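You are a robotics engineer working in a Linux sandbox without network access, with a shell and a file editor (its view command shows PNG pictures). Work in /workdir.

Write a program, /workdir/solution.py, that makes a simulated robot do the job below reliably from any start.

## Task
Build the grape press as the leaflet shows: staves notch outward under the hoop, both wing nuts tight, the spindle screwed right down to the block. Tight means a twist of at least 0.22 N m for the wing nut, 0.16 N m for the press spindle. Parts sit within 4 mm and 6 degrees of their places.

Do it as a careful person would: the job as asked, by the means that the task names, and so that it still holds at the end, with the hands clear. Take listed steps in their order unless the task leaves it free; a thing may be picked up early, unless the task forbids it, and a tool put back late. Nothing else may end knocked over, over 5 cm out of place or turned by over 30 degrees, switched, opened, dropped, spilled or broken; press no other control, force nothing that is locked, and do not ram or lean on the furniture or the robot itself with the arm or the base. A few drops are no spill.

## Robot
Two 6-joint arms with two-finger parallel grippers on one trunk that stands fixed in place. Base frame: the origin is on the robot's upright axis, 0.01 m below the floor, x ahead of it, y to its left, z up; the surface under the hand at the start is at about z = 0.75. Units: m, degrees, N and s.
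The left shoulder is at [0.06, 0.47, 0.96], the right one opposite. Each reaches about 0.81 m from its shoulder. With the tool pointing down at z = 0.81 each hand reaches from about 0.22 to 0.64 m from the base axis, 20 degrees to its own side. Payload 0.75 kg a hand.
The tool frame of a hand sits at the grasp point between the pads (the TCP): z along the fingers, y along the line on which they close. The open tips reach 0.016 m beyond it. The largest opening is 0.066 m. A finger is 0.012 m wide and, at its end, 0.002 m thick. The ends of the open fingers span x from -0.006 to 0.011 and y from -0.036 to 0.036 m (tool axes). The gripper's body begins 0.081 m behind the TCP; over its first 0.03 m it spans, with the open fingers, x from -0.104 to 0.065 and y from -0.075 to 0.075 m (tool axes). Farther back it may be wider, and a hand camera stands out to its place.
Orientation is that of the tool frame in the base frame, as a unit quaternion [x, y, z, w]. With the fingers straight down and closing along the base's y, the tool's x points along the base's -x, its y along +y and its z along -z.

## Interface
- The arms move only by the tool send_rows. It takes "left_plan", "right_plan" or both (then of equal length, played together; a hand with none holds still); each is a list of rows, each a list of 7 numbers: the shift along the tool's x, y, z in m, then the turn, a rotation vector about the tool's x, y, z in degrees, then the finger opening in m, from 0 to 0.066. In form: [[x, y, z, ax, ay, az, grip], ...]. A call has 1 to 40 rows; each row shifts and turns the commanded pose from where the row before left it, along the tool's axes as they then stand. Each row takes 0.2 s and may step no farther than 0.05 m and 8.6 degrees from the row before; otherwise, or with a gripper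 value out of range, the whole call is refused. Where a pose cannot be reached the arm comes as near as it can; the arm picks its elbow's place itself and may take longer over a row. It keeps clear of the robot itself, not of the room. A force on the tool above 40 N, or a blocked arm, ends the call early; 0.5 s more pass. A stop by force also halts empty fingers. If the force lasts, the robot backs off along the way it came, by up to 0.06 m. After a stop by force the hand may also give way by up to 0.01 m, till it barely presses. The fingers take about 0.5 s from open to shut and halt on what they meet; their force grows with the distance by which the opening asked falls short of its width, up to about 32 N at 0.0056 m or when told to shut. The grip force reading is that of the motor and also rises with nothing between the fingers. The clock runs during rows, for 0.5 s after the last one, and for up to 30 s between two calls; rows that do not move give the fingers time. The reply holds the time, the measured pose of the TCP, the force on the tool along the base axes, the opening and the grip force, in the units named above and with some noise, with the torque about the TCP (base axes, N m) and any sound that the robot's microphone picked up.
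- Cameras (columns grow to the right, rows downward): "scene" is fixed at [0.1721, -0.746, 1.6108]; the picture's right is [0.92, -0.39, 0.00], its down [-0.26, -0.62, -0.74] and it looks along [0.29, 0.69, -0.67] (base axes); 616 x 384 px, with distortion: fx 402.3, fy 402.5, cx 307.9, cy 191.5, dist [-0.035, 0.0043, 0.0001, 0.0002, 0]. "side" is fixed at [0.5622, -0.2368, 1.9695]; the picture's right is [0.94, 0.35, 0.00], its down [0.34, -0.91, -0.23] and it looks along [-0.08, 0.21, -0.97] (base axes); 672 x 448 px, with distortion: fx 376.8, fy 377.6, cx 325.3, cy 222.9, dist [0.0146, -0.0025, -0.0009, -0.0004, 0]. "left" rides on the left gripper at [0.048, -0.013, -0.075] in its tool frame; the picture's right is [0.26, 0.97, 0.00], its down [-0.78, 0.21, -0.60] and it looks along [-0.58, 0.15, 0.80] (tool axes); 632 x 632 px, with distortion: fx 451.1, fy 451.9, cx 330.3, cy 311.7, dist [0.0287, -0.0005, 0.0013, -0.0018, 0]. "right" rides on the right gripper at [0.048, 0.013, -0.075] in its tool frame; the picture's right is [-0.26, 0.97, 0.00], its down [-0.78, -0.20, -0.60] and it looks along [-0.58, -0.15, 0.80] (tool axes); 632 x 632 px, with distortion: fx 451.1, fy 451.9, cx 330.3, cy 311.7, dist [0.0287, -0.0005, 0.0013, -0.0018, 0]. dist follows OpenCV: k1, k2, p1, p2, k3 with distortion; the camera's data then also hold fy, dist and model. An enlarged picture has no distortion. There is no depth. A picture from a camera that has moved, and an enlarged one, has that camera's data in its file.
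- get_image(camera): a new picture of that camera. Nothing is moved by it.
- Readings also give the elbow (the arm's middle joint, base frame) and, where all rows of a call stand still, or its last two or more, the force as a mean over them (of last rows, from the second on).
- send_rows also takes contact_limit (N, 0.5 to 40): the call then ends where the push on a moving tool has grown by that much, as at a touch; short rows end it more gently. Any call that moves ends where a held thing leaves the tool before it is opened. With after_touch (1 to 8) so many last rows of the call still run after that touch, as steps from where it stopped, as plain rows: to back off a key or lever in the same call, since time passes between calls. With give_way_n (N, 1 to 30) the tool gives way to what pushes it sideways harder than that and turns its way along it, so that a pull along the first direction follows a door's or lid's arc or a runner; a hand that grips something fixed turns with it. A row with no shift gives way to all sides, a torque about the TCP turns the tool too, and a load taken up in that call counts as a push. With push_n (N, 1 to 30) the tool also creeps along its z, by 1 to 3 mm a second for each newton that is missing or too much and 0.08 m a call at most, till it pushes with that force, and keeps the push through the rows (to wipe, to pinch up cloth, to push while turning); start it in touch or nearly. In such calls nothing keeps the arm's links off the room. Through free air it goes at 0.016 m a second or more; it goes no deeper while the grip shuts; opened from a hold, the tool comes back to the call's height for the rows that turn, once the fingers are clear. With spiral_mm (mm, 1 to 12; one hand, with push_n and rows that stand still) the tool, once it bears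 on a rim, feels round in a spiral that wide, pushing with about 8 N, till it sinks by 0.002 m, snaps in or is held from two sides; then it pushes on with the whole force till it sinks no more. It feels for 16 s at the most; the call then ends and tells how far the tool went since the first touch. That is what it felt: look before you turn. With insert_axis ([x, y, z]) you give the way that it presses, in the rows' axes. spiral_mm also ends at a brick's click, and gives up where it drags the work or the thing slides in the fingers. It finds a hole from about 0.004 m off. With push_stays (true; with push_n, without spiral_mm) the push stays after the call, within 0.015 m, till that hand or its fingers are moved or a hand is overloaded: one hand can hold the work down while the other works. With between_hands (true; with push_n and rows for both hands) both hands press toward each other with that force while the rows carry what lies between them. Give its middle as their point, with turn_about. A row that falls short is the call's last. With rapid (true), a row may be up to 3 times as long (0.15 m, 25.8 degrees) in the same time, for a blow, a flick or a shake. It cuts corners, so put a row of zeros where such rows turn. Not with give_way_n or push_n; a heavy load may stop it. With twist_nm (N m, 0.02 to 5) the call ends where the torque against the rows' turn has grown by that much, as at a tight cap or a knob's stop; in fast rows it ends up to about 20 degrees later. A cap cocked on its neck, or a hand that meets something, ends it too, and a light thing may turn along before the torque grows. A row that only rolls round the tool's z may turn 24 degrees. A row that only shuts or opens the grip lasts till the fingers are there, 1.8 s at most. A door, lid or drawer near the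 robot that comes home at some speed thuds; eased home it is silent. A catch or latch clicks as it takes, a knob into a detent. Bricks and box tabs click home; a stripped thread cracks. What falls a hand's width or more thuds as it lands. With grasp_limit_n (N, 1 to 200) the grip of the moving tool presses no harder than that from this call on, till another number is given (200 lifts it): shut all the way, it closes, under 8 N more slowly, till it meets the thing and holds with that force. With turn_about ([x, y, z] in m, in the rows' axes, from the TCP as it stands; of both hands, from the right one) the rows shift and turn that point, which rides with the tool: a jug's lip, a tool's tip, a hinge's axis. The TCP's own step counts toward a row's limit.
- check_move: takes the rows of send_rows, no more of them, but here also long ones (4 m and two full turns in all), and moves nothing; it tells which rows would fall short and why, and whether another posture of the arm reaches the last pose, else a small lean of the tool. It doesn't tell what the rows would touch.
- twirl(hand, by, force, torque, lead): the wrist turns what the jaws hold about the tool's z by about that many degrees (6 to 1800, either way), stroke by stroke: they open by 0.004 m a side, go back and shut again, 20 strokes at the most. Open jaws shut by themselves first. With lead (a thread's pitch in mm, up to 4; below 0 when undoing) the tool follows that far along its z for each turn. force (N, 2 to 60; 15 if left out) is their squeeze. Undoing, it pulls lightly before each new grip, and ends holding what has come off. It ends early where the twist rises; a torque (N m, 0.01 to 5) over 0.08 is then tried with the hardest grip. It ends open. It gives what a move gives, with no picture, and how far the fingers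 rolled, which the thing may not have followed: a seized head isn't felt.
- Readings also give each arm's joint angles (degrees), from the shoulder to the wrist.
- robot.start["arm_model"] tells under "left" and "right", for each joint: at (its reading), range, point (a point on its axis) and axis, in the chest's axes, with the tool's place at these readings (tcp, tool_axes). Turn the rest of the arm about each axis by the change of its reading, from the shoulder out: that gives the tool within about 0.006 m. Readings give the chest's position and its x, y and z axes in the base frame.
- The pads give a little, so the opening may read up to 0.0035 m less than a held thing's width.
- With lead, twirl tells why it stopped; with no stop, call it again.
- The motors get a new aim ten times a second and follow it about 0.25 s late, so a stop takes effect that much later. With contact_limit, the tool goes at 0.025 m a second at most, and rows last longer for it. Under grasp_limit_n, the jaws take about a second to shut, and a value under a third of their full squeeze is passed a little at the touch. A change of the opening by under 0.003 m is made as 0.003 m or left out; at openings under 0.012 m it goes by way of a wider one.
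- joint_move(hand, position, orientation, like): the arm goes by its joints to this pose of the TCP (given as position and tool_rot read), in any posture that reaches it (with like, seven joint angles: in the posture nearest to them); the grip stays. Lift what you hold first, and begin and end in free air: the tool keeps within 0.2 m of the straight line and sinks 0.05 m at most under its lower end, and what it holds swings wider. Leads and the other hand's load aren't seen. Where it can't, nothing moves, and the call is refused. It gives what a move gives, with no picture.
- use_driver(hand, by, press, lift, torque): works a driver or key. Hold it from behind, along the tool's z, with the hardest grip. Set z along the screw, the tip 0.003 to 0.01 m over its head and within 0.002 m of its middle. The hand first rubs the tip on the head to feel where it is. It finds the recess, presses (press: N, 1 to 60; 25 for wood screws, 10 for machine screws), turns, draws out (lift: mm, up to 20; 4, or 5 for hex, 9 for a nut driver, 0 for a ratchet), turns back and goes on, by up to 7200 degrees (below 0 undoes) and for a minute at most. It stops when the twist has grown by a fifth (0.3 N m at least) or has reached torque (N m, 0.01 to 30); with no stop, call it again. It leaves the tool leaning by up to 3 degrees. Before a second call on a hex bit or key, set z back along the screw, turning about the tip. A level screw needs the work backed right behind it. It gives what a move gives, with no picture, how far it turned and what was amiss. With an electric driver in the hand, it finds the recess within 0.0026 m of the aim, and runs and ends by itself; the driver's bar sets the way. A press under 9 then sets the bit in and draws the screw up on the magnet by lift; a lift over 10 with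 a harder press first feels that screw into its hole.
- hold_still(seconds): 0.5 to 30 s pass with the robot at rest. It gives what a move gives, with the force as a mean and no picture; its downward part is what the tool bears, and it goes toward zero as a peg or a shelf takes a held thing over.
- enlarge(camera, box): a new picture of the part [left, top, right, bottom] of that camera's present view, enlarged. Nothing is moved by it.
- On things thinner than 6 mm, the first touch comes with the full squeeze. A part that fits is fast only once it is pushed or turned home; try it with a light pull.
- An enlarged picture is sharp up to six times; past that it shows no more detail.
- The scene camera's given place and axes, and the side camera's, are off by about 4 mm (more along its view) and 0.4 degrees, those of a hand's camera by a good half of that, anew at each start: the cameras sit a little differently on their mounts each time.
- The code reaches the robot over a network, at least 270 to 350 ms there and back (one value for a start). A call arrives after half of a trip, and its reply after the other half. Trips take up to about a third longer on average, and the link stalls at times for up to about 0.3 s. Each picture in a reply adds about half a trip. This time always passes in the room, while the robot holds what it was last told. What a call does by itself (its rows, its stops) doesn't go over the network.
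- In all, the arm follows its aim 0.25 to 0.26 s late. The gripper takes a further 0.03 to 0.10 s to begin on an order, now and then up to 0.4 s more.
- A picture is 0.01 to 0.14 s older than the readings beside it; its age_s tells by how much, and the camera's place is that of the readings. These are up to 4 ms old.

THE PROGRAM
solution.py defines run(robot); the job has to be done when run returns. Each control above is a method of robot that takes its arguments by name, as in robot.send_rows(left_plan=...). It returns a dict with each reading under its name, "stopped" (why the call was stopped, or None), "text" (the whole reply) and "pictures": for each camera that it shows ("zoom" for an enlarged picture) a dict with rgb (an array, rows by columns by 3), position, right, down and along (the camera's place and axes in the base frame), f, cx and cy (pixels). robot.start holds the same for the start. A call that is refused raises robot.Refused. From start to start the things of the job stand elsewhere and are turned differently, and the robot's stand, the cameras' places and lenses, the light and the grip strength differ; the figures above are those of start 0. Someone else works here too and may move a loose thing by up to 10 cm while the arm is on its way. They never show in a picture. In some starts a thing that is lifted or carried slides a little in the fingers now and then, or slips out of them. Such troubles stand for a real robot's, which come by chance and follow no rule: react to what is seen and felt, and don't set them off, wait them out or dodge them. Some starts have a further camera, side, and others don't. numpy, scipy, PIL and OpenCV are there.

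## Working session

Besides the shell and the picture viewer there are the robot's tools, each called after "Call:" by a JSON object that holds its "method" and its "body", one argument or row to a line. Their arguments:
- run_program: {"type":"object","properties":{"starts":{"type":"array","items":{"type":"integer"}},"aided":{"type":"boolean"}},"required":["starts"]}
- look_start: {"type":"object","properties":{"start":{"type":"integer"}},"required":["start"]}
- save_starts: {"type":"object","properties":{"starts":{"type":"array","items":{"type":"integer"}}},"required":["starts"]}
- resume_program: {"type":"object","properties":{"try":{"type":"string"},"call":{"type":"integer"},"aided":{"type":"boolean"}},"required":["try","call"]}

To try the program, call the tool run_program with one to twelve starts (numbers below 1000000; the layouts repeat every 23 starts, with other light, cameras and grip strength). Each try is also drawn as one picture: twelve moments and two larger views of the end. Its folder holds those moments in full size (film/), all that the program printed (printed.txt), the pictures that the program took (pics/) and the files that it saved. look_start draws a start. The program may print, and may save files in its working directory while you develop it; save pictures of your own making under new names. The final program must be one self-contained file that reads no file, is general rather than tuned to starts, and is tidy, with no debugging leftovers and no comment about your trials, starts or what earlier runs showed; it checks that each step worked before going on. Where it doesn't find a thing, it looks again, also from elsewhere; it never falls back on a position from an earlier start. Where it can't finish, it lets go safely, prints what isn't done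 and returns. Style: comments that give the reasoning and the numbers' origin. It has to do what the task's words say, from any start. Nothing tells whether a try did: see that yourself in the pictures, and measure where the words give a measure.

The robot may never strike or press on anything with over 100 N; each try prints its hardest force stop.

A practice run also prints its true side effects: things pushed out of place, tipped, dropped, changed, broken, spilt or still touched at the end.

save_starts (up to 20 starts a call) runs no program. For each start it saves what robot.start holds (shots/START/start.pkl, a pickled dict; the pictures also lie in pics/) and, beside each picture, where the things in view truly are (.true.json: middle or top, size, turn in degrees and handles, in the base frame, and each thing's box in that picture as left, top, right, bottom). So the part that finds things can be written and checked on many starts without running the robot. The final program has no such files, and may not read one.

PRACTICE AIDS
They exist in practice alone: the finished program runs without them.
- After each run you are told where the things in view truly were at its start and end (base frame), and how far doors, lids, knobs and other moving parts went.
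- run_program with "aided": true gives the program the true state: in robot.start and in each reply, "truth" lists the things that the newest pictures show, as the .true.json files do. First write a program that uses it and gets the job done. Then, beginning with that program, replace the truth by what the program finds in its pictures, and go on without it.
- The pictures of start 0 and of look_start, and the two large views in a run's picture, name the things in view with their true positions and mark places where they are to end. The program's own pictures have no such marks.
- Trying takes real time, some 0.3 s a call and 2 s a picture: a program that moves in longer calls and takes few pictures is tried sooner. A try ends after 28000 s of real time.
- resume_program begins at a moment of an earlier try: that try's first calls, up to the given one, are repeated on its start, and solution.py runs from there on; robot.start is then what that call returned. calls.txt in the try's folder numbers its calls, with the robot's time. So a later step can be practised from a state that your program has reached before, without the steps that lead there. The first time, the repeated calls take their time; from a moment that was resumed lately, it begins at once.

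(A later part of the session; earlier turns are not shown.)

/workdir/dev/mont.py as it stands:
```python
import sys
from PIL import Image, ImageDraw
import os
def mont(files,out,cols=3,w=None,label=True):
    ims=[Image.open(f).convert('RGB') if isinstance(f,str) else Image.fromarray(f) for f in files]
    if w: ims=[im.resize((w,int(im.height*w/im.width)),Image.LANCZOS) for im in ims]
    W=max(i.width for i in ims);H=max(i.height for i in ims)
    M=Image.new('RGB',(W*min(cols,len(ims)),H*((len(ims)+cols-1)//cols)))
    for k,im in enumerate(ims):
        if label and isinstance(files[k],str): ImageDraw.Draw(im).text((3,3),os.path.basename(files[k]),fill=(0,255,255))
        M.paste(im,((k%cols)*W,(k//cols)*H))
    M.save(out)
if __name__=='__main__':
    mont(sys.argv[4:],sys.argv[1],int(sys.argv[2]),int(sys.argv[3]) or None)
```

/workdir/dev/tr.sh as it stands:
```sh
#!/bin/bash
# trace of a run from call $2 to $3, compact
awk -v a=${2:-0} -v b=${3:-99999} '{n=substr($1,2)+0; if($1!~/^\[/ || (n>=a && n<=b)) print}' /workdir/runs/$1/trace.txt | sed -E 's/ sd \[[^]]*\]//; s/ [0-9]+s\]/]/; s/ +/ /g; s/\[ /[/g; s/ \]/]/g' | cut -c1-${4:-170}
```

```bash
cd /workdir; cat dev/off.py dev/plantest.py; cat dev/sum.sh dev/td.sh; ls runs/038_start41 | grep ck_ | tr '\n' ' '
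```

```text
"offline helpers"
import sys,pickle,glob,os,time,json
sys.path.insert(0,'/workdir/dev')
from core import *
import core
from mont import mont
np.set_printoptions(suppress=True,linewidth=200,precision=2)
def draw(v,bodies,others=(),k=1,col=(0,255,0),im=None):
    if im is None:
        im=v.rgb.copy();im[v.free==0,2]|=96;im=cv2.resize(im,None,fx=k,fy=k,interpolation=cv2.INTER_CUBIC)
    if len(bodies):
        p,n=v.outline(bodies,others,4/k)
        for u in (v.project(p)+.5)*k-.5: im[int(round(u[1])),int(round(u[0]))]=col
    return im
def load(run):
    "list of (call, kwargs, state, picture)"
    run='/workdir/runs/'+run
    L=pickle.load(open(run+'/log.pkl','rb'));fs=sorted((f for f in glob.glob(run+'/pics/*.png') if not os.path.basename(f).startswith('000')),key=lambda f:int(os.path.basename(f).split('_')[0]))
    P=[];last={}
    if L[0][2]['clock']>1: fs=fs[len(L[0][2]['pictures']):]
    for n,k,q,i in L:
        last.update(q)
        for c,p in q.get('pictures',{}).items():
            if n=='start': continue
            p.update(file=fs[len(P)],cam=k['camera'],zoom=c=='zoom',state=dict(last),call=i);P.append(p)
    return L,P
def pic(p): return {**p,'rgb':cv2.imread(p['file'])[...,::-1].copy()}
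class Fake:
    def __init__(s,start): s.start=start
    def get_image(s,camera): return {'pictures':{camera:pic(s.p)}}
def handview(arm,p):
    arm.robot=Fake(None);arm.robot.p=p;arm.read(p['state']);return arm.look()
class Run:
    "views of a run with the calibration of one of its checkpoints"
    def __init__(s,run,ck=None):
        s.L,s.P=load(run);cks=sorted(glob.glob(f'/workdir/runs/{run}/ck_*.pkl'),key=lambda f:int(f.split('_')[-1][:-4]))
        s.ck=pickle.load(open(cks[-1] if ck is None else f'/workdir/runs/{ck}.pkl' if isinstance(ck,str) else f'/workdir/runs/{run}/ck_{ck}.pkl','rb'))
        st=pickle.load(open('/workdir/shots/0/start.pkl','rb'));s.arms={h:Arm(Fake(st),h) for h in('left','right')}
        for a,x in zip(s.arms.values(),s.ck['arms']): a.faults=x['faults'];a.mount=x['mount'];a.sightings=x['sightings']
        s.base=s.ck['things'][0]['pose'];s.truth=s.L[0][2].get('truth')
    def view(s,call):
        p=[p for p in s.P if p['call']==call][0]
        if p['cam'] in s.arms and not p['zoom']: return handview(s.arms[p['cam']],p)
        v=View(pic(p));v.pose=s.ck['job']['fixes'][p['cam']]@v.pose;return v
def show(ims,cols=3,w=640,out='/tmp/m.png'):
    ims=[cv2.resize(i,(w,int(i.shape[0]*w/i.shape[1])),interpolation=cv2.INTER_AREA) if i.shape[1]!=w else i for i in ims];rows=[]
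    for k in range(0,len(ims),cols):
        r=ims[k:k+cols];h=max(i.shape[0] for i in r);row=np.zeros((h,w*cols,3),np.uint8)
        for j,i in enumerate(r): row[:i.shape[0],j*w:j*w+w]=i
        rows.append(row)
    cv2.imwrite(out,np.vstack(rows)[...,::-1])
def fitparams(make,p,views,reaches=(8,5,3,2,2),sd=None):
    "make(p,k) -> (bodies,others) for view k; Gauss-Newton on edges, by finite differences of nearest edge"
    p=np.array(p,float);p0=p.copy();sd=np.full(len(p),20.) if sd is None else np.array(sd,float)
    def ends(b): return np.concatenate([m.edges[:,:2]@q[:3,:3].T+q[:3,3] for m,q in b])
    for reach in reaches:
        Js=[];os_=[];cs=[]
        for k,v in enumerate(views):
            b,o=make(p,k);pts,n=v.outline(b,o,5)
            if not len(pts): continue
            off,c=v.match(pts,n,reach);E=ends(b);d=E[:,1]-E[:,0]
            t=np.clip(((pts[:,None]-E[:,0])*d).sum(2)/((d*d).sum(1)+1e-9),0,1);e=norm(E[:,0]+t[...,None]*d-pts[:,None],axis=2).argmin(1);t=t[np.arange(len(e)),e][:,None]
            J=[]
            for i in range(len(p)):
                E2=ends(make(p+np.eye(len(p))[i]*.05,k)[0]);J.append(((v.project(E2[e,0]*(1-t)+E2[e,1]*t)-v.project(E[e,0]*(1-t)+E[e,1]*t))*n).sum(1)/.05)
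            Js.append(np.array(J).T);os_.append(off);cs.append(c)
        J,off,c=map(np.concatenate,(Js,os_,cs));s=np.zeros(len(p))
        for _ in range(6):
            m=off-J@s;W=J.T*c/(1+(4*m/reach)**2);s=np.linalg.solve(W@J+np.diag(1/sd**2),W@off-(p-p0)/sd**2)
        p=p+s
    print('sup',np.mean(c*(abs(m)<1)).round(2),'p',p,'sd',np.sqrt(np.diag(inv(W@J+np.diag(1/sd**2)))));return p
KINDS={k.name:k for k in vars(core).values() if isinstance(k,Kind)}
def survey_of(run):
    V=[]
    for d in pickle.load(open(f'/workdir/runs/{run}/views.pkl','rb')):
        v=View.__new__(View);v.__dict__.update(d);v.open=v.free;v.edges=None;v.maps={};v.image=np.log(cv2.GaussianBlur(np.float32(v.rgb),(0,0),.8)+60);V.append(v)
    r=Run(run);T=[Thing(k,shift([t['centre'][0]*1000,t['centre'][1]*1000,r.base[2,3]])@yaw(t['yaw']+(90 if k in(HOOP,BEAM) else 0))@k.rests[0]) for t in r.truth for k in [KINDS.get(t['name'])] if k and k.pinches]
    for a in r.arms.values(): a.joints=PARKED+[0,1.,.2,0,0,0]
    for v in V[:-12]: v.blockers=r.arms['left'].bodies()+r.arms['right'].bodies()
    return V,r,T
def things_of(r): return [Thing(KINDS[t['kind']],t['pose'],t['seat']) for t in r.ck['things']]
def file_of(r,call): return [p['file'] for p in r.P if p['call']==call][0]
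def job_of(r):
    j=Builder.__new__(Builder);j.arms=list(r.arms.values());T=things_of(r);j.scene=Scene(j.arms,T[0]);j.scene.things=T;j.__dict__.update(r.ck['job']);return j
"dry run of the planner: plantest.py what seed layouts...   (what: letters of psHbBnS; F = each stave falls once)"
from off import *
def middle_of(k,p): d=apply(p,k.mesh.corners);return (d.min(0)+d.max(0))/2
Arm.travel=Arm.follow=Arm.settle=lambda *a,**k:True
class Dry(Builder):
    def __init__(s,n,seed):
        s.rng=rng=np.random.default_rng([n,seed]);L=pickle.load(open('layouts.pkl','rb'))[n%23];M=pickle.load(open('stands.pkl','rb'))[n];st=pickle.load(open('/workdir/shots/0/start.pkl','rb'))
        s.arms=[Arm(Fake(st),h) for h in('left','right')];P=M@L['press'];s.scene=sc=Scene(s.arms,Thing(BASE,P));s.out=[];s.fall=0
        for a in s.arms:
            a.joints=PARKED+0.
            if seed: a.faults[:12]=rng.normal(size=12)*[1,1,1,.1,.1,.2,.4,.5,.5,2,2,2]
        sc.things+=[Thing(RACK,P@shift([0,310,0])),Thing(HOLDER,P@shift([55,-345,0]))]
        for t in L['things']:
            if t['name'] in('leaflet','copper coil'): continue
            k=KINDS[t['name']];c=np.r_[apply(M,np.array(t['centre'])*1000)[:2],sc.table];t['yaw']+=heading(M[:3,0])
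            if k is not SPINDLE: sc.things.append(Thing(k,shift(c)@yaw(t['yaw']+(90 if k in(HOOP,BEAM) else 0))))
            elif t['centre'][2]*1000-sc.table>30: sc.things.append(Thing(k,P@shift([55,-345,0])))
            else:
                ps=[shift(c-middle_of(k,p)*[1,1,0])@p for p in yaw(rng.uniform(0,360,60))@k.rests[0]]
                sc.things.append(Thing(k,max(ps,key=lambda p:min(0,room(apply(p,k.dots)[None],sc.things).min()))))
        ls=[Thing(LEAFLET,P@shift([x,y,0])) for x in(190,205,225) for y in(-50,0,-100,-75,-25)]
        sc.things.append(max(ls,key=lambda l:min(8,min(room(apply(t.pose,t.kind.dots)[None],[l]).min() for t in sc.things))))
    def inspect(s,arm,thing,near):
        if next(s.scene.viewpoints(arm,thing.body,near),None) is None: s.out.append('NOVIEW')
    def take(s,thing,c):
        a=c.arm;sw=round(heading((c.start@inv(thing.pose))[:3,0]));width=c.width;a.joints=q=a.solve(c.start@c.grasp);a.held,a.in_hand,a.gap=thing,inv(c.grasp),width;r=a.solve(c.target@c.grasp)
        w=s.scene.way_in(a);b=a.burden(w[-1] if w else q,thing.kind.kg)
        s.out.append(f"{thing.kind.name.split()[-1][:2]}{a.name[0].upper()}{width:.0f}{'>' if not c.final else '='+str(round(heading((inv(s.scene.base.pose)@c.target)[:3,0])/45)%8) if thing.kind is STAVE else ''}"+(f'~{sw}' if sw else '')+(f'[e{q[2]:.0f}]' if q[2]<50 else '')+(f'[E{r[2]:.0f}]' if r[2]<50 else '')+(f'[b{b:.1f}]' if b>3.7 else ''))
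        if s.fall and thing.kind.name in s.fall and not hasattr(thing,'fell'):
            thing.fell=1;a.held=None;k=thing.kind
            for _ in range(200):
                i=s.rng.integers(1,len(k.rests));p=shift(np.r_[thing.middle[:2]+s.rng.normal(size=2)*30,s.scene.table])@yaw(s.rng.uniform(0,360))@k.rests[i]
                for h in (0,18):
                    g=room(apply(above(p,h),k.dots)[None],s.scene.others(thing)).min()
                    if -.5<g<(1 if h else 99): thing.pose=above(p,h);s.out.append(f'FELL{i}');raise Lost(thing)
    def find_again(s,*a): pass
    def put(s,arm,seat,depth): arm.held.pose=seat;arm.joints=arm.solve(seat@inv(arm.in_hand));return True
    def start_nut(s,arm,seat):
        s.put(arm,seat,0);s.out.append(f'sw{s.swings(arm,arm.held,yaw(WAYS[0],place_of(seat))@arm.tool,6)[0]}');return True
    def release(s,arm,*a): arm.held=None
    leave=release
    def screw_down(s,th):
        arm=st=None;A=[]
        for i in range(5):
            arm,st,a=s.best_stroke(th,arm,st,False);th.pose=th.pose@yaw(-a);A.append(a)
        s.out.append(f'turn{np.mean(A):.0f}')
if __name__=='__main__':
  for n in [int(a) for a in sys.argv[3:]] or range(23):
    j=Dry(n,int(sys.argv[2]));t=time.time();sc=j.scene;P=sc.base.pose;w=sys.argv[1];j.fall='oak stave pressing block'*('F' in w)
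    done={PLATE:[P@shift(TRAY_TOP*Z)],STAVE:j.upright(36*Z,45)@shift(STAVE_RADIUS*X),HOOP:[P@shift(117*Z)],BLOCK:[P@shift(65.4*Z)],BEAM:[P@shift(COLLAR_TOP*Z)],NUT:P@shift([[0,105,181.3],[0,-105,181.3]]),SPINDLE:[]}
    for c,f,k in zip('psHbBnS',(j.lay_plate,j.stand_staves,j.slip_on_hoop,j.stand_block,j.lay_beam,j.screw_on_nuts,j.screw_in_spindle),done):
        try:
            if c in w: f();continue
        except Trouble as e:
            j.out.append(f'**{str(e)[:8]}**')
            for a in j.arms: a.held=None
        for th,p in zip([x for x in sc.things if x.kind is k],done[k]): th.pose=th.seat=p
    print(n,place_of(P)[:2].round(),f'{time.time()-t:.0f}s',' '.join(j.out),flush=True)
#!/bin/bash
/workdir/dev/tr.sh $1 ${2:-0} ${3:-99999} 200 | grep -E "TAKE|put |LOST|FOUND|SLIDE|TOW|ASIDE|END|START|!" | sed -E '/FOUND/!s/\(\[.*//; s/oak stave/st/; s/send_rows stopped in//; s/; the comm.*//; s/ \(the readings.*//; s/TAKE //; s/(\.[0-9]{2})[0-9]+/\1/g' | cut -c1-130 | awk '/put True/{printf " >%s", $4; next} /passed its limit/{printf " F";next} {printf "\n%s", $0}'; echo
#!/bin/bash
/workdir/dev/tr.sh $1 $2 $3 ${4:-130} | awk '/check_hold/{if(h && k!=$1)print h; h=$0;k=$1;next} {if(h)print h;h="";print} END{if(h)print h}'
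ck_100.pkl ck_138.pkl ck_172.pkl ck_213.pkl ck_250.pkl ck_325.pkl ck_390.pkl ck_462.pkl ck_549.pkl ck_671.pkl ck_759.pkl d0109_001_check_place0.jpg d0111_002_check_place0.jpg d0115_003_check_hold0.jpg d0115_004_check_hold0.jpg d0122_005_check_hold0.jpg d0122_005_check_hold1.jpg d0122_005_check_hold2.jpg d0122_006_check_hold0.jpg d0122_006_check_hold1.jpg d0122_006_check_hold2.jpg d0132_007_check_hold0.jpg d0132_007_check_hold1.jpg d0132_007_check_hold2.jpg d0132_008_check_hold0.jpg d0132_008_check_hold1.jpg d0132_008_check_hold2.jpg d0145_009_check_place0.jpg d0147_010_check_place0.jpg d0150_011_check_hold0.jpg d0150_012_check_hold0.jpg d0155_013_check_hold0.jpg d0155_013_check_hold1.jpg d0155_013_check_hold2.jpg d0155_014_check_hold0.jpg d0155_014_check_hold1.jpg d0155_014_check_hold2.jpg d0159_015_check_hold0.jpg d0159_015_check_hold1.jpg d0159_015_check_hold2.jpg d0159_016_check_hold0.jpg d0159_016_check_hold1.jpg d0159_016_check_hold2.jpg d0166_017_check_hold0.jpg d0166_017_check_hold1.jpg d0166_017_check_hold2.jpg d0166_018_check_hold0.jpg d0166_018_check_hold1.jpg d0166_018_check_hold2.jpg d0181_019_check_place0.jpg d0183_020_check_place0.jpg d0187_021_check_hold0.jpg d0187_022_check_hold0.jpg d0192_023_check_hold0.jpg d0192_023_check_hold1.jpg d0192_023_check_hold2.jpg d0192_024_check_hold0.jpg d0192_024_check_hold1.jpg d0192_024_check_hold2.jpg d0197_025_check_hold0.jpg d0197_025_check_hold1.jpg d0197_025_check_hold2.jpg d0197_026_check_hold0.jpg d0197_026_check_hold1.jpg d0197_026_check_hold2.jpg d0207_027_check_hold0.jpg d0207_027_check_hold1.jpg d0207_027_check_hold2.jpg d0207_028_check_hold0.jpg d0207_028_check_hold1.jpg d0207_028_check_hold2.jpg d0220_029_check_place0.jpg d0222_030_check_place0.jpg d0226_031_check_hold0.jpg d0226_032_check_hold0.jpg d0231_033_check_hold0.jpg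 d0231_033_check_hold1.jpg d0231_033_check_hold2.jpg d0231_034_check_hold0.jpg d0231_034_check_hold1.jpg d0231_034_check_hold2.jpg d0236_035_check_hold0.jpg d0236_035_check_hold1.jpg d0236_035_check_hold2.jpg d0236_036_check_hold0.jpg d0236_036_check_hold1.jpg d0236_036_check_hold2.jpg d0244_037_check_hold0.jpg d0244_037_check_hold1.jpg d0244_037_check_hold2.jpg d0244_038_check_hold0.jpg d0244_038_check_hold1.jpg d0244_038_check_hold2.jpg d0257_039_check_place0.jpg d0259_040_check_place0.jpg d0263_041_check_hold0.jpg d0263_042_check_hold0.jpg d0266_043_check_hold0.jpg d0266_044_check_hold0.jpg d0270_045_check_hold0.jpg d0270_046_check_hold0.jpg d0282_047_check_place0.jpg d0284_048_check_place0.jpg d0287_049_check_hold0.jpg d0287_050_check_hold0.jpg d0292_051_check_hold0.jpg d0292_051_check_hold1.jpg d0292_051_check_hold2.jpg d0292_052_check_hold0.jpg d0292_052_check_hold1.jpg d0292_052_check_hold2.jpg d0296_053_check_hold0.jpg d0296_053_check_hold1.jpg d0296_053_check_hold2.jpg d0296_054_check_hold0.jpg d0296_054_check_hold1.jpg d0296_054_check_hold2.jpg d0306_055_check_hold0.jpg d0306_055_check_hold1.jpg d0306_055_check_hold2.jpg d0306_056_check_hold0.jpg d0306_056_check_hold1.jpg d0306_056_check_hold2.jpg d0319_057_check_hold0.jpg d0319_057_check_hold1.jpg d0319_057_check_hold2.jpg d0319_058_check_hold0.jpg d0319_058_check_hold1.jpg d0319_058_check_hold2.jpg d0334_059_check_place0.jpg d0336_060_check_place0.jpg d0339_061_check_hold0.jpg d0339_062_check_hold0.jpg d0342_063_check_hold0.jpg d0342_064_check_hold0.jpg d0348_065_check_hold0.jpg d0348_066_check_hold0.jpg d0360_067_check_place0.jpg d0362_068_check_place0.jpg d0365_069_check_hold0.jpg d0365_070_check_hold0.jpg d0370_071_check_hold0.jpg d0370_071_check_hold1.jpg d0370_071_check_hold2.jpg d0370_072_check_hold0.jpg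 d0370_072_check_hold1.jpg d0370_072_check_hold2.jpg d0375_073_check_hold0.jpg d0375_073_check_hold1.jpg d0375_073_check_hold2.jpg d0375_074_check_hold0.jpg d0375_074_check_hold1.jpg d0375_074_check_hold2.jpg d0384_075_check_hold0.jpg d0384_075_check_hold1.jpg d0384_075_check_hold2.jpg d0384_076_check_hold0.jpg d0384_076_check_hold1.jpg d0384_076_check_hold2.jpg d0401_077_check_place0.jpg d0403_078_check_place0.jpg d0408_079_check_hold0.jpg d0408_080_check_hold0.jpg d0413_081_check_hold0.jpg d0413_081_check_hold1.jpg d0413_081_check_hold2.jpg d0413_082_check_hold0.jpg d0413_082_check_hold1.jpg d0413_082_check_hold2.jpg d0418_083_check_hold0.jpg d0418_083_check_hold1.jpg d0418_083_check_hold2.jpg d0418_084_check_hold0.jpg d0418_084_check_hold1.jpg d0418_084_check_hold2.jpg d0434_085_check_hold0.jpg d0434_085_check_hold1.jpg d0434_085_check_hold2.jpg d0434_086_check_hold0.jpg d0434_086_check_hold1.jpg d0434_086_check_hold2.jpg d0446_087_check_hold0.jpg d0446_087_check_hold1.jpg d0446_087_check_hold2.jpg d0446_088_check_hold0.jpg d0446_088_check_hold1.jpg d0446_088_check_hold2.jpg d0456_089_check_hold0.jpg d0456_089_check_hold1.jpg d0456_089_check_hold2.jpg d0456_090_check_hold0.jpg d0456_090_check_hold1.jpg d0456_090_check_hold2.jpg d0469_091_check_place0.jpg d0471_092_check_place0.jpg d0475_093_check_hold0.jpg d0475_094_check_hold0.jpg d0480_095_check_hold0.jpg d0480_096_check_hold0.jpg d0486_097_check_hold0.jpg d0486_098_check_hold0.jpg d0498_099_check_place0.jpg d0500_100_check_place0.jpg d0504_101_check_hold0.jpg d0504_102_check_hold0.jpg d0514_103_check_hold0.jpg d0514_103_check_hold1.jpg d0514_103_check_hold2.jpg d0514_104_check_hold0.jpg d0514_104_check_hold1.jpg d0514_104_check_hold2.jpg d0529_105_check_hold0.jpg d0529_105_check_hold1.jpg d0529_105_check_hold2.jpg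 d0529_106_check_hold0.jpg d0529_106_check_hold1.jpg d0529_106_check_hold2.jpg d0543_107_check_hold0.jpg d0543_107_check_hold1.jpg d0543_107_check_hold2.jpg d0543_108_check_hold0.jpg d0543_108_check_hold1.jpg d0543_108_check_hold2.jpg d0558_109_check_place0.jpg d0560_110_check_place0.jpg d0566_111_check_hold0.jpg d0566_112_check_hold0.jpg d0571_113_check_hold0.jpg d0571_113_check_hold1.jpg d0571_113_check_hold2.jpg d0571_114_check_hold0.jpg d0571_114_check_hold1.jpg d0571_114_check_hold2.jpg d0577_115_check_hold0.jpg d0577_115_check_hold1.jpg d0577_115_check_hold2.jpg d0577_116_check_hold0.jpg d0577_116_check_hold1.jpg d0577_116_check_hold2.jpg d0586_117_check_hold0.jpg d0586_117_check_hold1.jpg d0586_117_check_hold2.jpg d0586_118_check_hold0.jpg d0586_118_check_hold1.jpg d0586_118_check_hold2.jpg d0590_119_check_hold0.jpg d0590_119_check_hold1.jpg d0590_119_check_hold2.jpg d0590_120_check_hold0.jpg d0590_120_check_hold1.jpg d0590_120_check_hold2.jpg d0603_121_check_hold0.jpg d0603_121_check_hold1.jpg d0603_121_check_hold2.jpg d0603_122_check_hold0.jpg d0603_122_check_hold1.jpg d0603_122_check_hold2.jpg d0616_123_check_hold0.jpg d0616_123_check_hold1.jpg d0616_123_check_hold2.jpg d0616_124_check_hold0.jpg d0616_124_check_hold1.jpg d0616_124_check_hold2.jpg d0630_125_check_hold0.jpg d0630_125_check_hold1.jpg d0630_125_check_hold2.jpg d0630_126_check_hold0.jpg d0630_126_check_hold1.jpg d0630_126_check_hold2.jpg d0642_127_check_hold0.jpg d0642_127_check_hold1.jpg d0642_127_check_hold2.jpg d0642_128_check_hold0.jpg d0642_128_check_hold1.jpg d0642_128_check_hold2.jpg d0656_129_check_hold0.jpg d0656_129_check_hold1.jpg d0656_129_check_hold2.jpg d0656_130_check_hold0.jpg d0656_130_check_hold1.jpg d0656_130_check_hold2.jpg d0665_131_check_hold0.jpg d0665_131_check_hold1.jpg d0665_131_check_hold2.jpg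 d0665_132_check_hold0.jpg d0665_132_check_hold1.jpg d0665_132_check_hold2.jpg d0677_133_check_place0.jpg d0679_134_check_place0.jpg d0686_135_check_hold0.jpg d0686_136_check_hold0.jpg d0690_137_check_hold0.jpg d0690_138_check_hold0.jpg d0697_139_check_hold0.jpg d0697_140_check_hold0.jpg d0709_141_check_place0.jpg d0730_142_check_place0.jpg d0732_143_check_place0.jpg d0735_144_check_hold0.jpg d0735_145_check_hold0.jpg d0741_146_check_hold0.jpg d0741_146_check_hold1.jpg d0741_146_check_hold2.jpg d0741_147_check_hold0.jpg d0741_147_check_hold1.jpg d0741_147_check_hold2.jpg d0753_148_check_hold0.jpg d0753_148_check_hold1.jpg d0753_148_check_hold2.jpg d0753_149_check_hold0.jpg d0753_149_check_hold1.jpg d0753_149_check_hold2.jpg d0766_150_check_place0.jpg d0768_151_check_place0.jpg d0792_152_check_place0.jpg d0794_153_check_place0.jpg d0799_154_check_hold0.jpg d0799_155_check_hold0.jpg d0803_156_check_hold0.jpg d0803_157_check_hold0.jpg d0810_158_check_hold0.jpg d0810_159_check_hold0.jpg 
```

```bash
cd /workdir; cat dev/tools.py dev/x1.py; cat /tmp/e.py; cat dev/b.sh dev/build.py
```

```text
# ---- development layer: logging and overlays ----
import pickle, time, os, sys, traceback
np.set_printoptions(suppress=True,linewidth=200,precision=1)
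LOG=[];T0=time.time();STATE={'n':0,'clock':0,'truth':[],'k':0}
class Rec:
    def __init__(s,robot):
        s.r=robot;s.start=robot.start;s.Refused=robot.Refused;LOG.append(('start',{},dict(robot.start),0));STATE['truth']=robot.start.get('truth',[])
    def __getattr__(s,n):
        if n.startswith('_'): raise AttributeError(n)
        def f(**k):
            r=getattr(s.r,n)(**k);STATE['n']+=1;STATE['clock']=r.get('clock',STATE['clock']);STATE['last']=r
            if r.get('truth'): STATE['truth']=r['truth']
            q=dict(r);q['pictures']={c:{a:b for a,b in p.items() if a!='rgb'} for c,p in r['pictures'].items()}
            LOG.append((n,k,q,STATE['n']))
            extra=[l for l in r['text'].split('\n') if not l.startswith(('clock','left_','right_','left joints','right joints','chest','taken','stops so far'))]
            if extra and n not in('get_image','enlarge'): say('  !',n,' | '.join(extra)[:400])
            return r
        return f
def say(*a):
    with open('trace.txt','a') as f: print(f"[{STATE['n']} {STATE['clock']:.0f}s]",*a,file=f)
def draw(v,bodies,others=(),col=(0,255,0),im=None):
    if im is None: im=v.rgb.copy()
    if len(bodies):
        p,n=v.outline(bodies,others,4)
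        for u in v.project(p): im[int(round(u[1])),int(round(u[0]))]=col
    return im
def snap(tag,views,bodies=(),others=()):
    STATE['k']+=1
    for i,v in enumerate(views): cv2.imwrite(f"d{STATE['n']:04d}_{STATE['k']:03d}_{tag}{i}.jpg",draw(v,bodies,others)[...,::-1],[cv2.IMWRITE_JPEG_QUALITY,92,cv2.IMWRITE_JPEG_SAMPLING_FACTOR,cv2.IMWRITE_JPEG_SAMPLING_FACTOR_444])
_locate=locate
def locate(views,bodies,frame,span,doubt,others=(),*a,**k):
    f=_locate(views,bodies,frame,span,doubt,others,*a,**k);tag=sys._getframe(1).f_code.co_name
    if tag not in QUIET:
        say('   ',tag,f'sup {f.support:.2f} n {f.count}',untwist(inv(frame)@f.move@frame),'sd',np.sqrt(np.diag(inv(f.sureness+np.diag(1/np.square(doubt,dtype=float))))))
        snap(tag,views,[(m,f.move@p) for m,p in bodies],others)
    return f
QUIET=set()
KINDS={k.name:k for k in(BASE,PLATE,STAVE,HOOP,BLOCK,BEAM,NUT,SPINDLE)}
def truth_things(job):
    for t in LOG[0][2]['truth']:
        k=KINDS.get(t['name'])
        if k:
            th=Thing(k,shift([t['centre'][0]*1000,t['centre'][1]*1000,job.scene.table])@yaw(t['yaw']+(90 if k in(HOOP,BEAM) else 0))@k.rests[0]);th.rest=k.rests[0];job.scene.things.append(th)
def save(job,tag):
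    T=job.scene.things
    d=dict(things=[{**t.__dict__,'kind':t.kind.name} for t in T],arms=[{**{k:v for k,v in a.__dict__.items() if k not in('robot','palm','palm_dots')},'held':T.index(a.held) if a.held else None} for a in job.arms],
           job={k:v for k,v in job.__dict__.items() if k not in('robot','arms','scene','views')})
    pickle.dump(d,open(f"ck_{STATE['n']}.pkl",'wb'));pickle.dump(LOG,open('log.pkl','wb'));say('CKPT',tag,f'real {time.time()-T0:.0f} cpu {time.process_time():.0f}')
def restore(job,path):
    d=pickle.load(open(path,'rb'));T=[];K={k.name:k for k in globals().values() if isinstance(k,Kind)}
    for t in d['things']:
        th=Thing(K[t['kind']],t['pose']);th.__dict__.update({**t,'kind':K[t['kind']]});T.append(th)
    job.scene=Scene(job.arms,T[0]);job.scene.things=T;job.__dict__.update(d['job'])
    for a,x in zip(job.arms,d['arms']):
        now=a.joints;a.__dict__.update({**x,'held':None if x['held'] is None else T[x['held']]});say('resume diff',now-a.joints);a.joints=now
    STATE['n']=int(path.split('_')[-1][:-4])
def guarded(f):
    def run(robot):
        try: f(Rec(robot))
        except Exception: say(traceback.format_exc());print(traceback.format_exc()[-600:])
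        finally: pickle.dump(LOG,open('log.pkl','wb'));say('END',f'real {time.time()-T0:.0f} cpu {time.process_time():.0f}')
    return run
QUIET|={'likeliest','recognise','find_leaflet','<genexpr>','<listcomp>','calibrate','find_base'}
def tr(name,p):
    c=[t for t in STATE['truth'] if t['name']==name]
    if c:
        t=min(c,key=lambda t:norm(np.array(t['centre'])*1000-p));return t['centre'],t['yaw'],t['tilt'],t['foot_top_z']
    return ''
def wrapm(cls,name,before=None,after=None):
    f=getattr(cls,name)
    def g(s,*a,**k):
        n=STATE['n']
        if before: before(s,*a,**k)
        r=f(s,*a,**k)
        if after: after(r,STATE['n']-n,s,*a,**k)
        return r
    setattr(cls,name,g)
def rel(job,pose):
    p=inv(job.scene.base.pose)@pose;return np.r_[place_of(p),lean(p),heading(p[:3,0])]
wrapm(Arm,'settle',after=lambda r,n,s,tool,point=TIP,*a,**k:say('   settle',r,n,-s.error(tool,point),'q',s.joints))
wrapm(Arm,'grip',after=lambda r,n,s,o,**k:say('   grip',round(o,1),'gap',round(s.gap,1)))
wrapm(Handler,'lower',after=lambda r,n,s,arm,pose,b:say('   lower',untwist(inv(pose)@arm.tool@arm.in_hand)))
_misfit=misfit
def misfit(*a):
    r=_misfit(*a);sys._getframe(1).f_code.co_name!='sits' and say('   misfit',r);return r
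wrapm(Handler,'take',before=lambda s,th,c:say('TAKE',th.kind.name,c.arm.name,c.width,'swivel',round(heading((c.start@inv(th.pose))[:3,0])),apply(c.grasp,TIP),'tilt',round(180-float(lean(th.pose@c.grasp))),'cost',round(c.cost,1),'final',c.final,'at',rel(s,th.pose),tr(th.kind.name,th.middle)))
wrapm(Handler,'put',before=lambda s,arm,seat,d:say('PUT',arm.held.kind.name,rel(s,seat),'gap',round(arm.gap,1)),after=lambda r,n,s,*a:say('put',r,n))
wrapm(Handler,'leave',before=lambda s,arm:STATE.update(th=arm.held),after=lambda r,n,s,*a,**k:say('LEFT',rel(s,STATE['th'].pose)))
wrapm(Handler,'inspect',after=lambda r,n,s,arm,th,near:say('inspected',th.kind.name,rel(s,th.pose)))
wrapm(Scene,'way_in',after=lambda r,n,s,arm:len(r) and say('SLIDE',len(r),arm.burden(arm.joints,arm.held.kind.kg),arm.burden(r[-1],arm.held.kind.kg)))
def _stock(r,n,s,lost=None,*a,**k):
    say('STOCK',n,f'cpu {time.process_time():.0f}')
    for t in s.scene.things[1:] if not lost else s.scene.things[-1:]: say('  FOUND' if lost else '     ',t.kind.name,rel(s,t.pose),tr(t.kind.name,t.middle) if lost else '')
def _far(s,fallen=False):
    if fallen and HASTY: raise Trouble('dev: not found nearby')
wrapm(Lookout,'take_stock',before=_far,after=_stock)
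wrapm(Lookout,'find_again',before=lambda s,lost,seats:(say('LOST',lost.kind.name,rel(s,lost.pose),[l.split()[-1] for l in traceback.format_exc().split('\n') if ', in ' in l and ', in g' not in l][1:]),print('lost',lost.kind.name,STATE['n'])),after=_stock)
wrapm(Turner,'check_thread',after=lambda r,n,s,arm,th:say('  thread',rel(s,th.pose),'lag',round(r)))
wrapm(Turner,'swing',after=lambda r,n,s,arm,th,angle,**k:say('  swing',arm.name,angle,*[a for a in k if k[a]],r,'gap',round(arm.gap,1),'tq',arm.torque))
wrapm(Turner,'best_stroke',after=lambda r,n,*a:say('  stroke',r[0].name,np.array(r[1]),r[2]))
wrapm(Turner,'start_nut',after=lambda r,n,*a:say('START NUT',r,n))
import fcntl,ctypes,resource
_search=Lookout.search
def search(s,*a):
    with open(f'/tmp/lock{os.getpid()%2}','w') as f:
        fcntl.flock(f,fcntl.LOCK_EX);r=_search(s,*a)
        for v in a[0]: v.edges,v.maps=None,{}
        ctypes.CDLL('libc.so.6').malloc_trim(0);say('searched',r,'MB',resource.getrusage(0).ru_maxrss//1024);return r
Lookout.search=search
wrapm(Handler,'put_aside',before=lambda s,th:say('ASIDE',th.kind.name))
_install=Builder.install
def install(s,kind,goals,*a,**k):
    if kind is not STAVE and any(t.kind is kind and t.seat is not None and norm(place_of(t.seat)-place_of(goals[0]))<20 for t in s.scene.things): return
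    r=_install(s,kind,goals,*a,**k);save(s,kind.name)
    if STOP==kind.name: raise Trouble('dev stop')
    return r
Builder.install=install
_look=Builder.look_around
def look_around(s):
    if RESUME: restore(s,f'/workdir/runs/{RESUME}.pkl');STATE['n']+=1
    else: _look(s);save(s,'found')
Builder.look_around=look_around
_run=run
@guarded
def run(robot):
    global RESUME
    if robot.start['clock']>1:
        import glob
        for f in sorted(glob.glob('/workdir/runs/*/ck_*.pkl')):
            c=os.path.dirname(f)+'/calls.txt'
            if os.path.exists(c) and f"\n{f.split('_')[-1][:-4]} {robot.start['clock']:.1f} s" in open(c).read(): RESUME=f[14:-4]
        print('resume',RESUME,robot.start['clock']);assert RESUME
        robot.start=dict(robot.start,pictures=pickle.load(open(f'/workdir/runs/{RESUME.split("/")[0]}/first.pkl','rb')),**{k:v for k,v in robot.hold_still(seconds=.5).items() if k!='pictures'})
    pickle.dump(dict(robot.start['pictures']),open('first.pkl','wb'))
    _run(robot)
RESUME=STOP=None;HASTY=True
_likeliest=likeliest
def likeliest(v,kind,*a,**k):
    r=_likeliest(v,kind,*a,**k);say('likeliest',kind.name,len(v),place_of(r[0]),round(r[1].support,2));return r
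wrapm(Lookout,'calibrate',after=lambda r,n,s,arm:say('CALIB',arm.name,len(arm.sightings),arm.calibrate(),arm.faults))
import sys;sys.path.insert(0,'/workdir/dev')
def sub(f,a,b):
    f='/workdir/src/'+f;s=open(f).read();assert s.count(a)==1,(s.count(a),a);open(f,'w').write(s.replace(a,b))
def between(f,a,b,new):
    f='/workdir/src/'+f;s=open(f).read();assert s.count(a)==1,(s.count(a),a);i=s.index(a);j=s.index(b,i);open(f,'w').write(s[:i]+new+s[j:])
#!/bin/bash
# dev build; args are python lines appended
cd /workdir; python3 dev/build.py tools x1 && for l in "$@"; do echo "$l" >> solution.py; done
import sys,glob
src=''.join(open(f).read() for f in sorted(glob.glob('/workdir/src/p*.py')))
open('/workdir/dev/core.py','w').write(src)
for f in sys.argv[1:]: src+='\n\n'+open('/workdir/dev/'+f+'.py').read()
open('/workdir/solution.py','w').write(src)
compile(src,'solution.py','exec')
```

```bash
cd /workdir; dev/td.sh 038_start41 760 830 200 | cut -c1-220
```

```text
[763] inspected pressing block [-30.2 -215.8 0.6 0.2 -2.2]
[763] TAKE pressing block right 45.6 swivel 0 [0. 0. 68.] tilt 38 cost 0.2 final True at [-30.2 -215.8 0.6 0.2 -2.2] ([0.529, -0.259, 0.788], -95.0, 0, [0.745, 0.83])
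[765] settle True 1 [0.2 -0.4 -1.8 -0.1 0.5 0.3] q [10.6 43.2 72. 36.7 75.9 -107.7]
[766] check_place sup 0.79 n 270 [0.2 0. -0.6 -0.2 -0.1 0.5]
[767] settle True 1 [1.2 -0.7 1.5 -0.2 -0.3 -0.1] q [10.7 45.2 73. 36.9 72.7 -110.]
[768] check_place sup 0.82 n 292 [0.1 -0.1 0.6 0.2 -0. 0.2]
[769] settle True 1 [0.2 -0.3 0.1 -0.6 -0.3 0.1] q [10.9 45.3 73. 36.7 72.8 -110.1]
[770] grip 0 gap 44.9
[771] ! send_rows stopped in row 5 (right hand): the held thing left the tool; the commanded pose is now the measured one
[771] LOST pressing block [-29.7 -216. 46.9 0.6 -1.3] ['fetch', 'take', 'travel', 'follow', 'send']
[785] searched True MB 670
[785] STOCK 14 cpu 260
[785] FOUND pressing block [10.3 -295.8 22.1 90.1 -63.7] ([0.612, -0.312, 0.768], 122.0, 90, [0.742, 0.794])
[785] ASIDE press spindle
[789] inspected press spindle [90. -239.2 5.3 74.5 27.9]
[789] TAKE press spindle right 14.0 swivel 0 [-8.5 14.7 77.] tilt 27 cost 2.5 final True at [90. -239.2 5.3 74.5 27.9] ([0.673, -0.306, 0.763], 117.0, 74, [0.726, 0.8])
[791] settle True 1 [-0.4 0.6 -2.3 -0.2 0.5 0.] q [15.2 49.4 61.6 -10.7 43.8 -12.6]
[792] check_place sup 0.68 n 380 [0.6 0.4 -0.5 -0.2 -0.2 0.4]
[793] settle True 1 [1. 0.5 -0.5 -0.1 0.2 0.2] q [15.2 51.9 62.1 -11.4 40.4 -12.3]
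[794] check_place sup 0.64 n 342 [-0.1 0.2 0.1 -0.1 0.1 0.1]
[796] settle True 2 [-0.2 -0.3 -0.3 -0.2 0.3 0.1] q [15.2 51.7 62.3 -11.5 40.6 -12.3]
[797] grip 0 gap 15.9
[799] check_hold sup 0.71 n 650 [-1.2 -0.8 0.8 4.7 2.6 -0.9]
[799] PUT press spindle [-271.8 28.3 5.4 75. 129.2] gap 15.4
[802] settle True 1 [1. -0.6 -1. -0.3 -0. 0.1] q [52.9 40.2 81.9 29.6 49.9 -100.4]
[803] check_hold sup 0.71 n 653 [0.1 0. -0.2 0.2 -0. -0.]
[805] settle True 2 [-1.1 -0.5 0.1 -0.1 0.4 0.1] q [52.9 40.2 81.9 30. 50.3 -100.4]
[808] settle True 3 [0.1 0.4 0.1 -0.2 -0.3 0.] q [53.2 41.4 82. 30. 48.6 -100.9]
[809] lower [-0.2 -0.1 1.1 -0.2 0. 0.2]
[810] check_hold sup 0.70 n 653 [0.1 -0. -0. 0. -0.4 -0.2]
[810] misfit [1.2 0.1 0.3 0.6]
[810] put True 11
[812] grip 30.9 gap 30.4
[815] END real 1625 cpu 264
```

```bash
cd /workdir; ls runs/038_start41/film | tail -4; cat dev/pv.py dev/dm.py dev/py
```

```text
08_832s.png
09_1025s.png
10_1201s.png
11_1385s.png
"pv.py RUN call... : the raw pictures of these calls"
from off import *
L,P=load(sys.argv[1]);fs=[p['file'] for c in sys.argv[2:] for p in P if p['call']==int(c)];print([os.path.basename(f) for f in fs]);mont(fs,'/tmp/m.png',min(3,len(fs)),560)
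"dm.py RUN call... : the last overlay pictures of these calls"
import sys,glob
from mont import mont
fs=[]
for c in sys.argv[2:]:
    g=sorted(glob.glob(f'/workdir/runs/{sys.argv[1]}/d{int(c):04d}_*.jpg'));k=g[-1].split('/')[-1].split('_')[1];fs+=[f for f in g if f.split('/')[-1].split('_')[1]==k]
print([f.split('/')[-1] for f in fs]);mont(fs,'/tmp/m.png',min(3,len(fs)),520)
#!/bin/bash
cd /workdir/dev; PYTHONPATH=/workdir/dev:$PYTHONPATH OMP_NUM_THREADS=1 python3 "$@"
```

```bash
cd /workdir; rm -f /tmp/m.png; dev/py pv.py 038_start41 774 775 776 777 781 785
```

```text
['827_zoom.png', '828_zoom.png', '829_zoom.png', '830_zoom.png', '834_right.png', '838_right.png']
```

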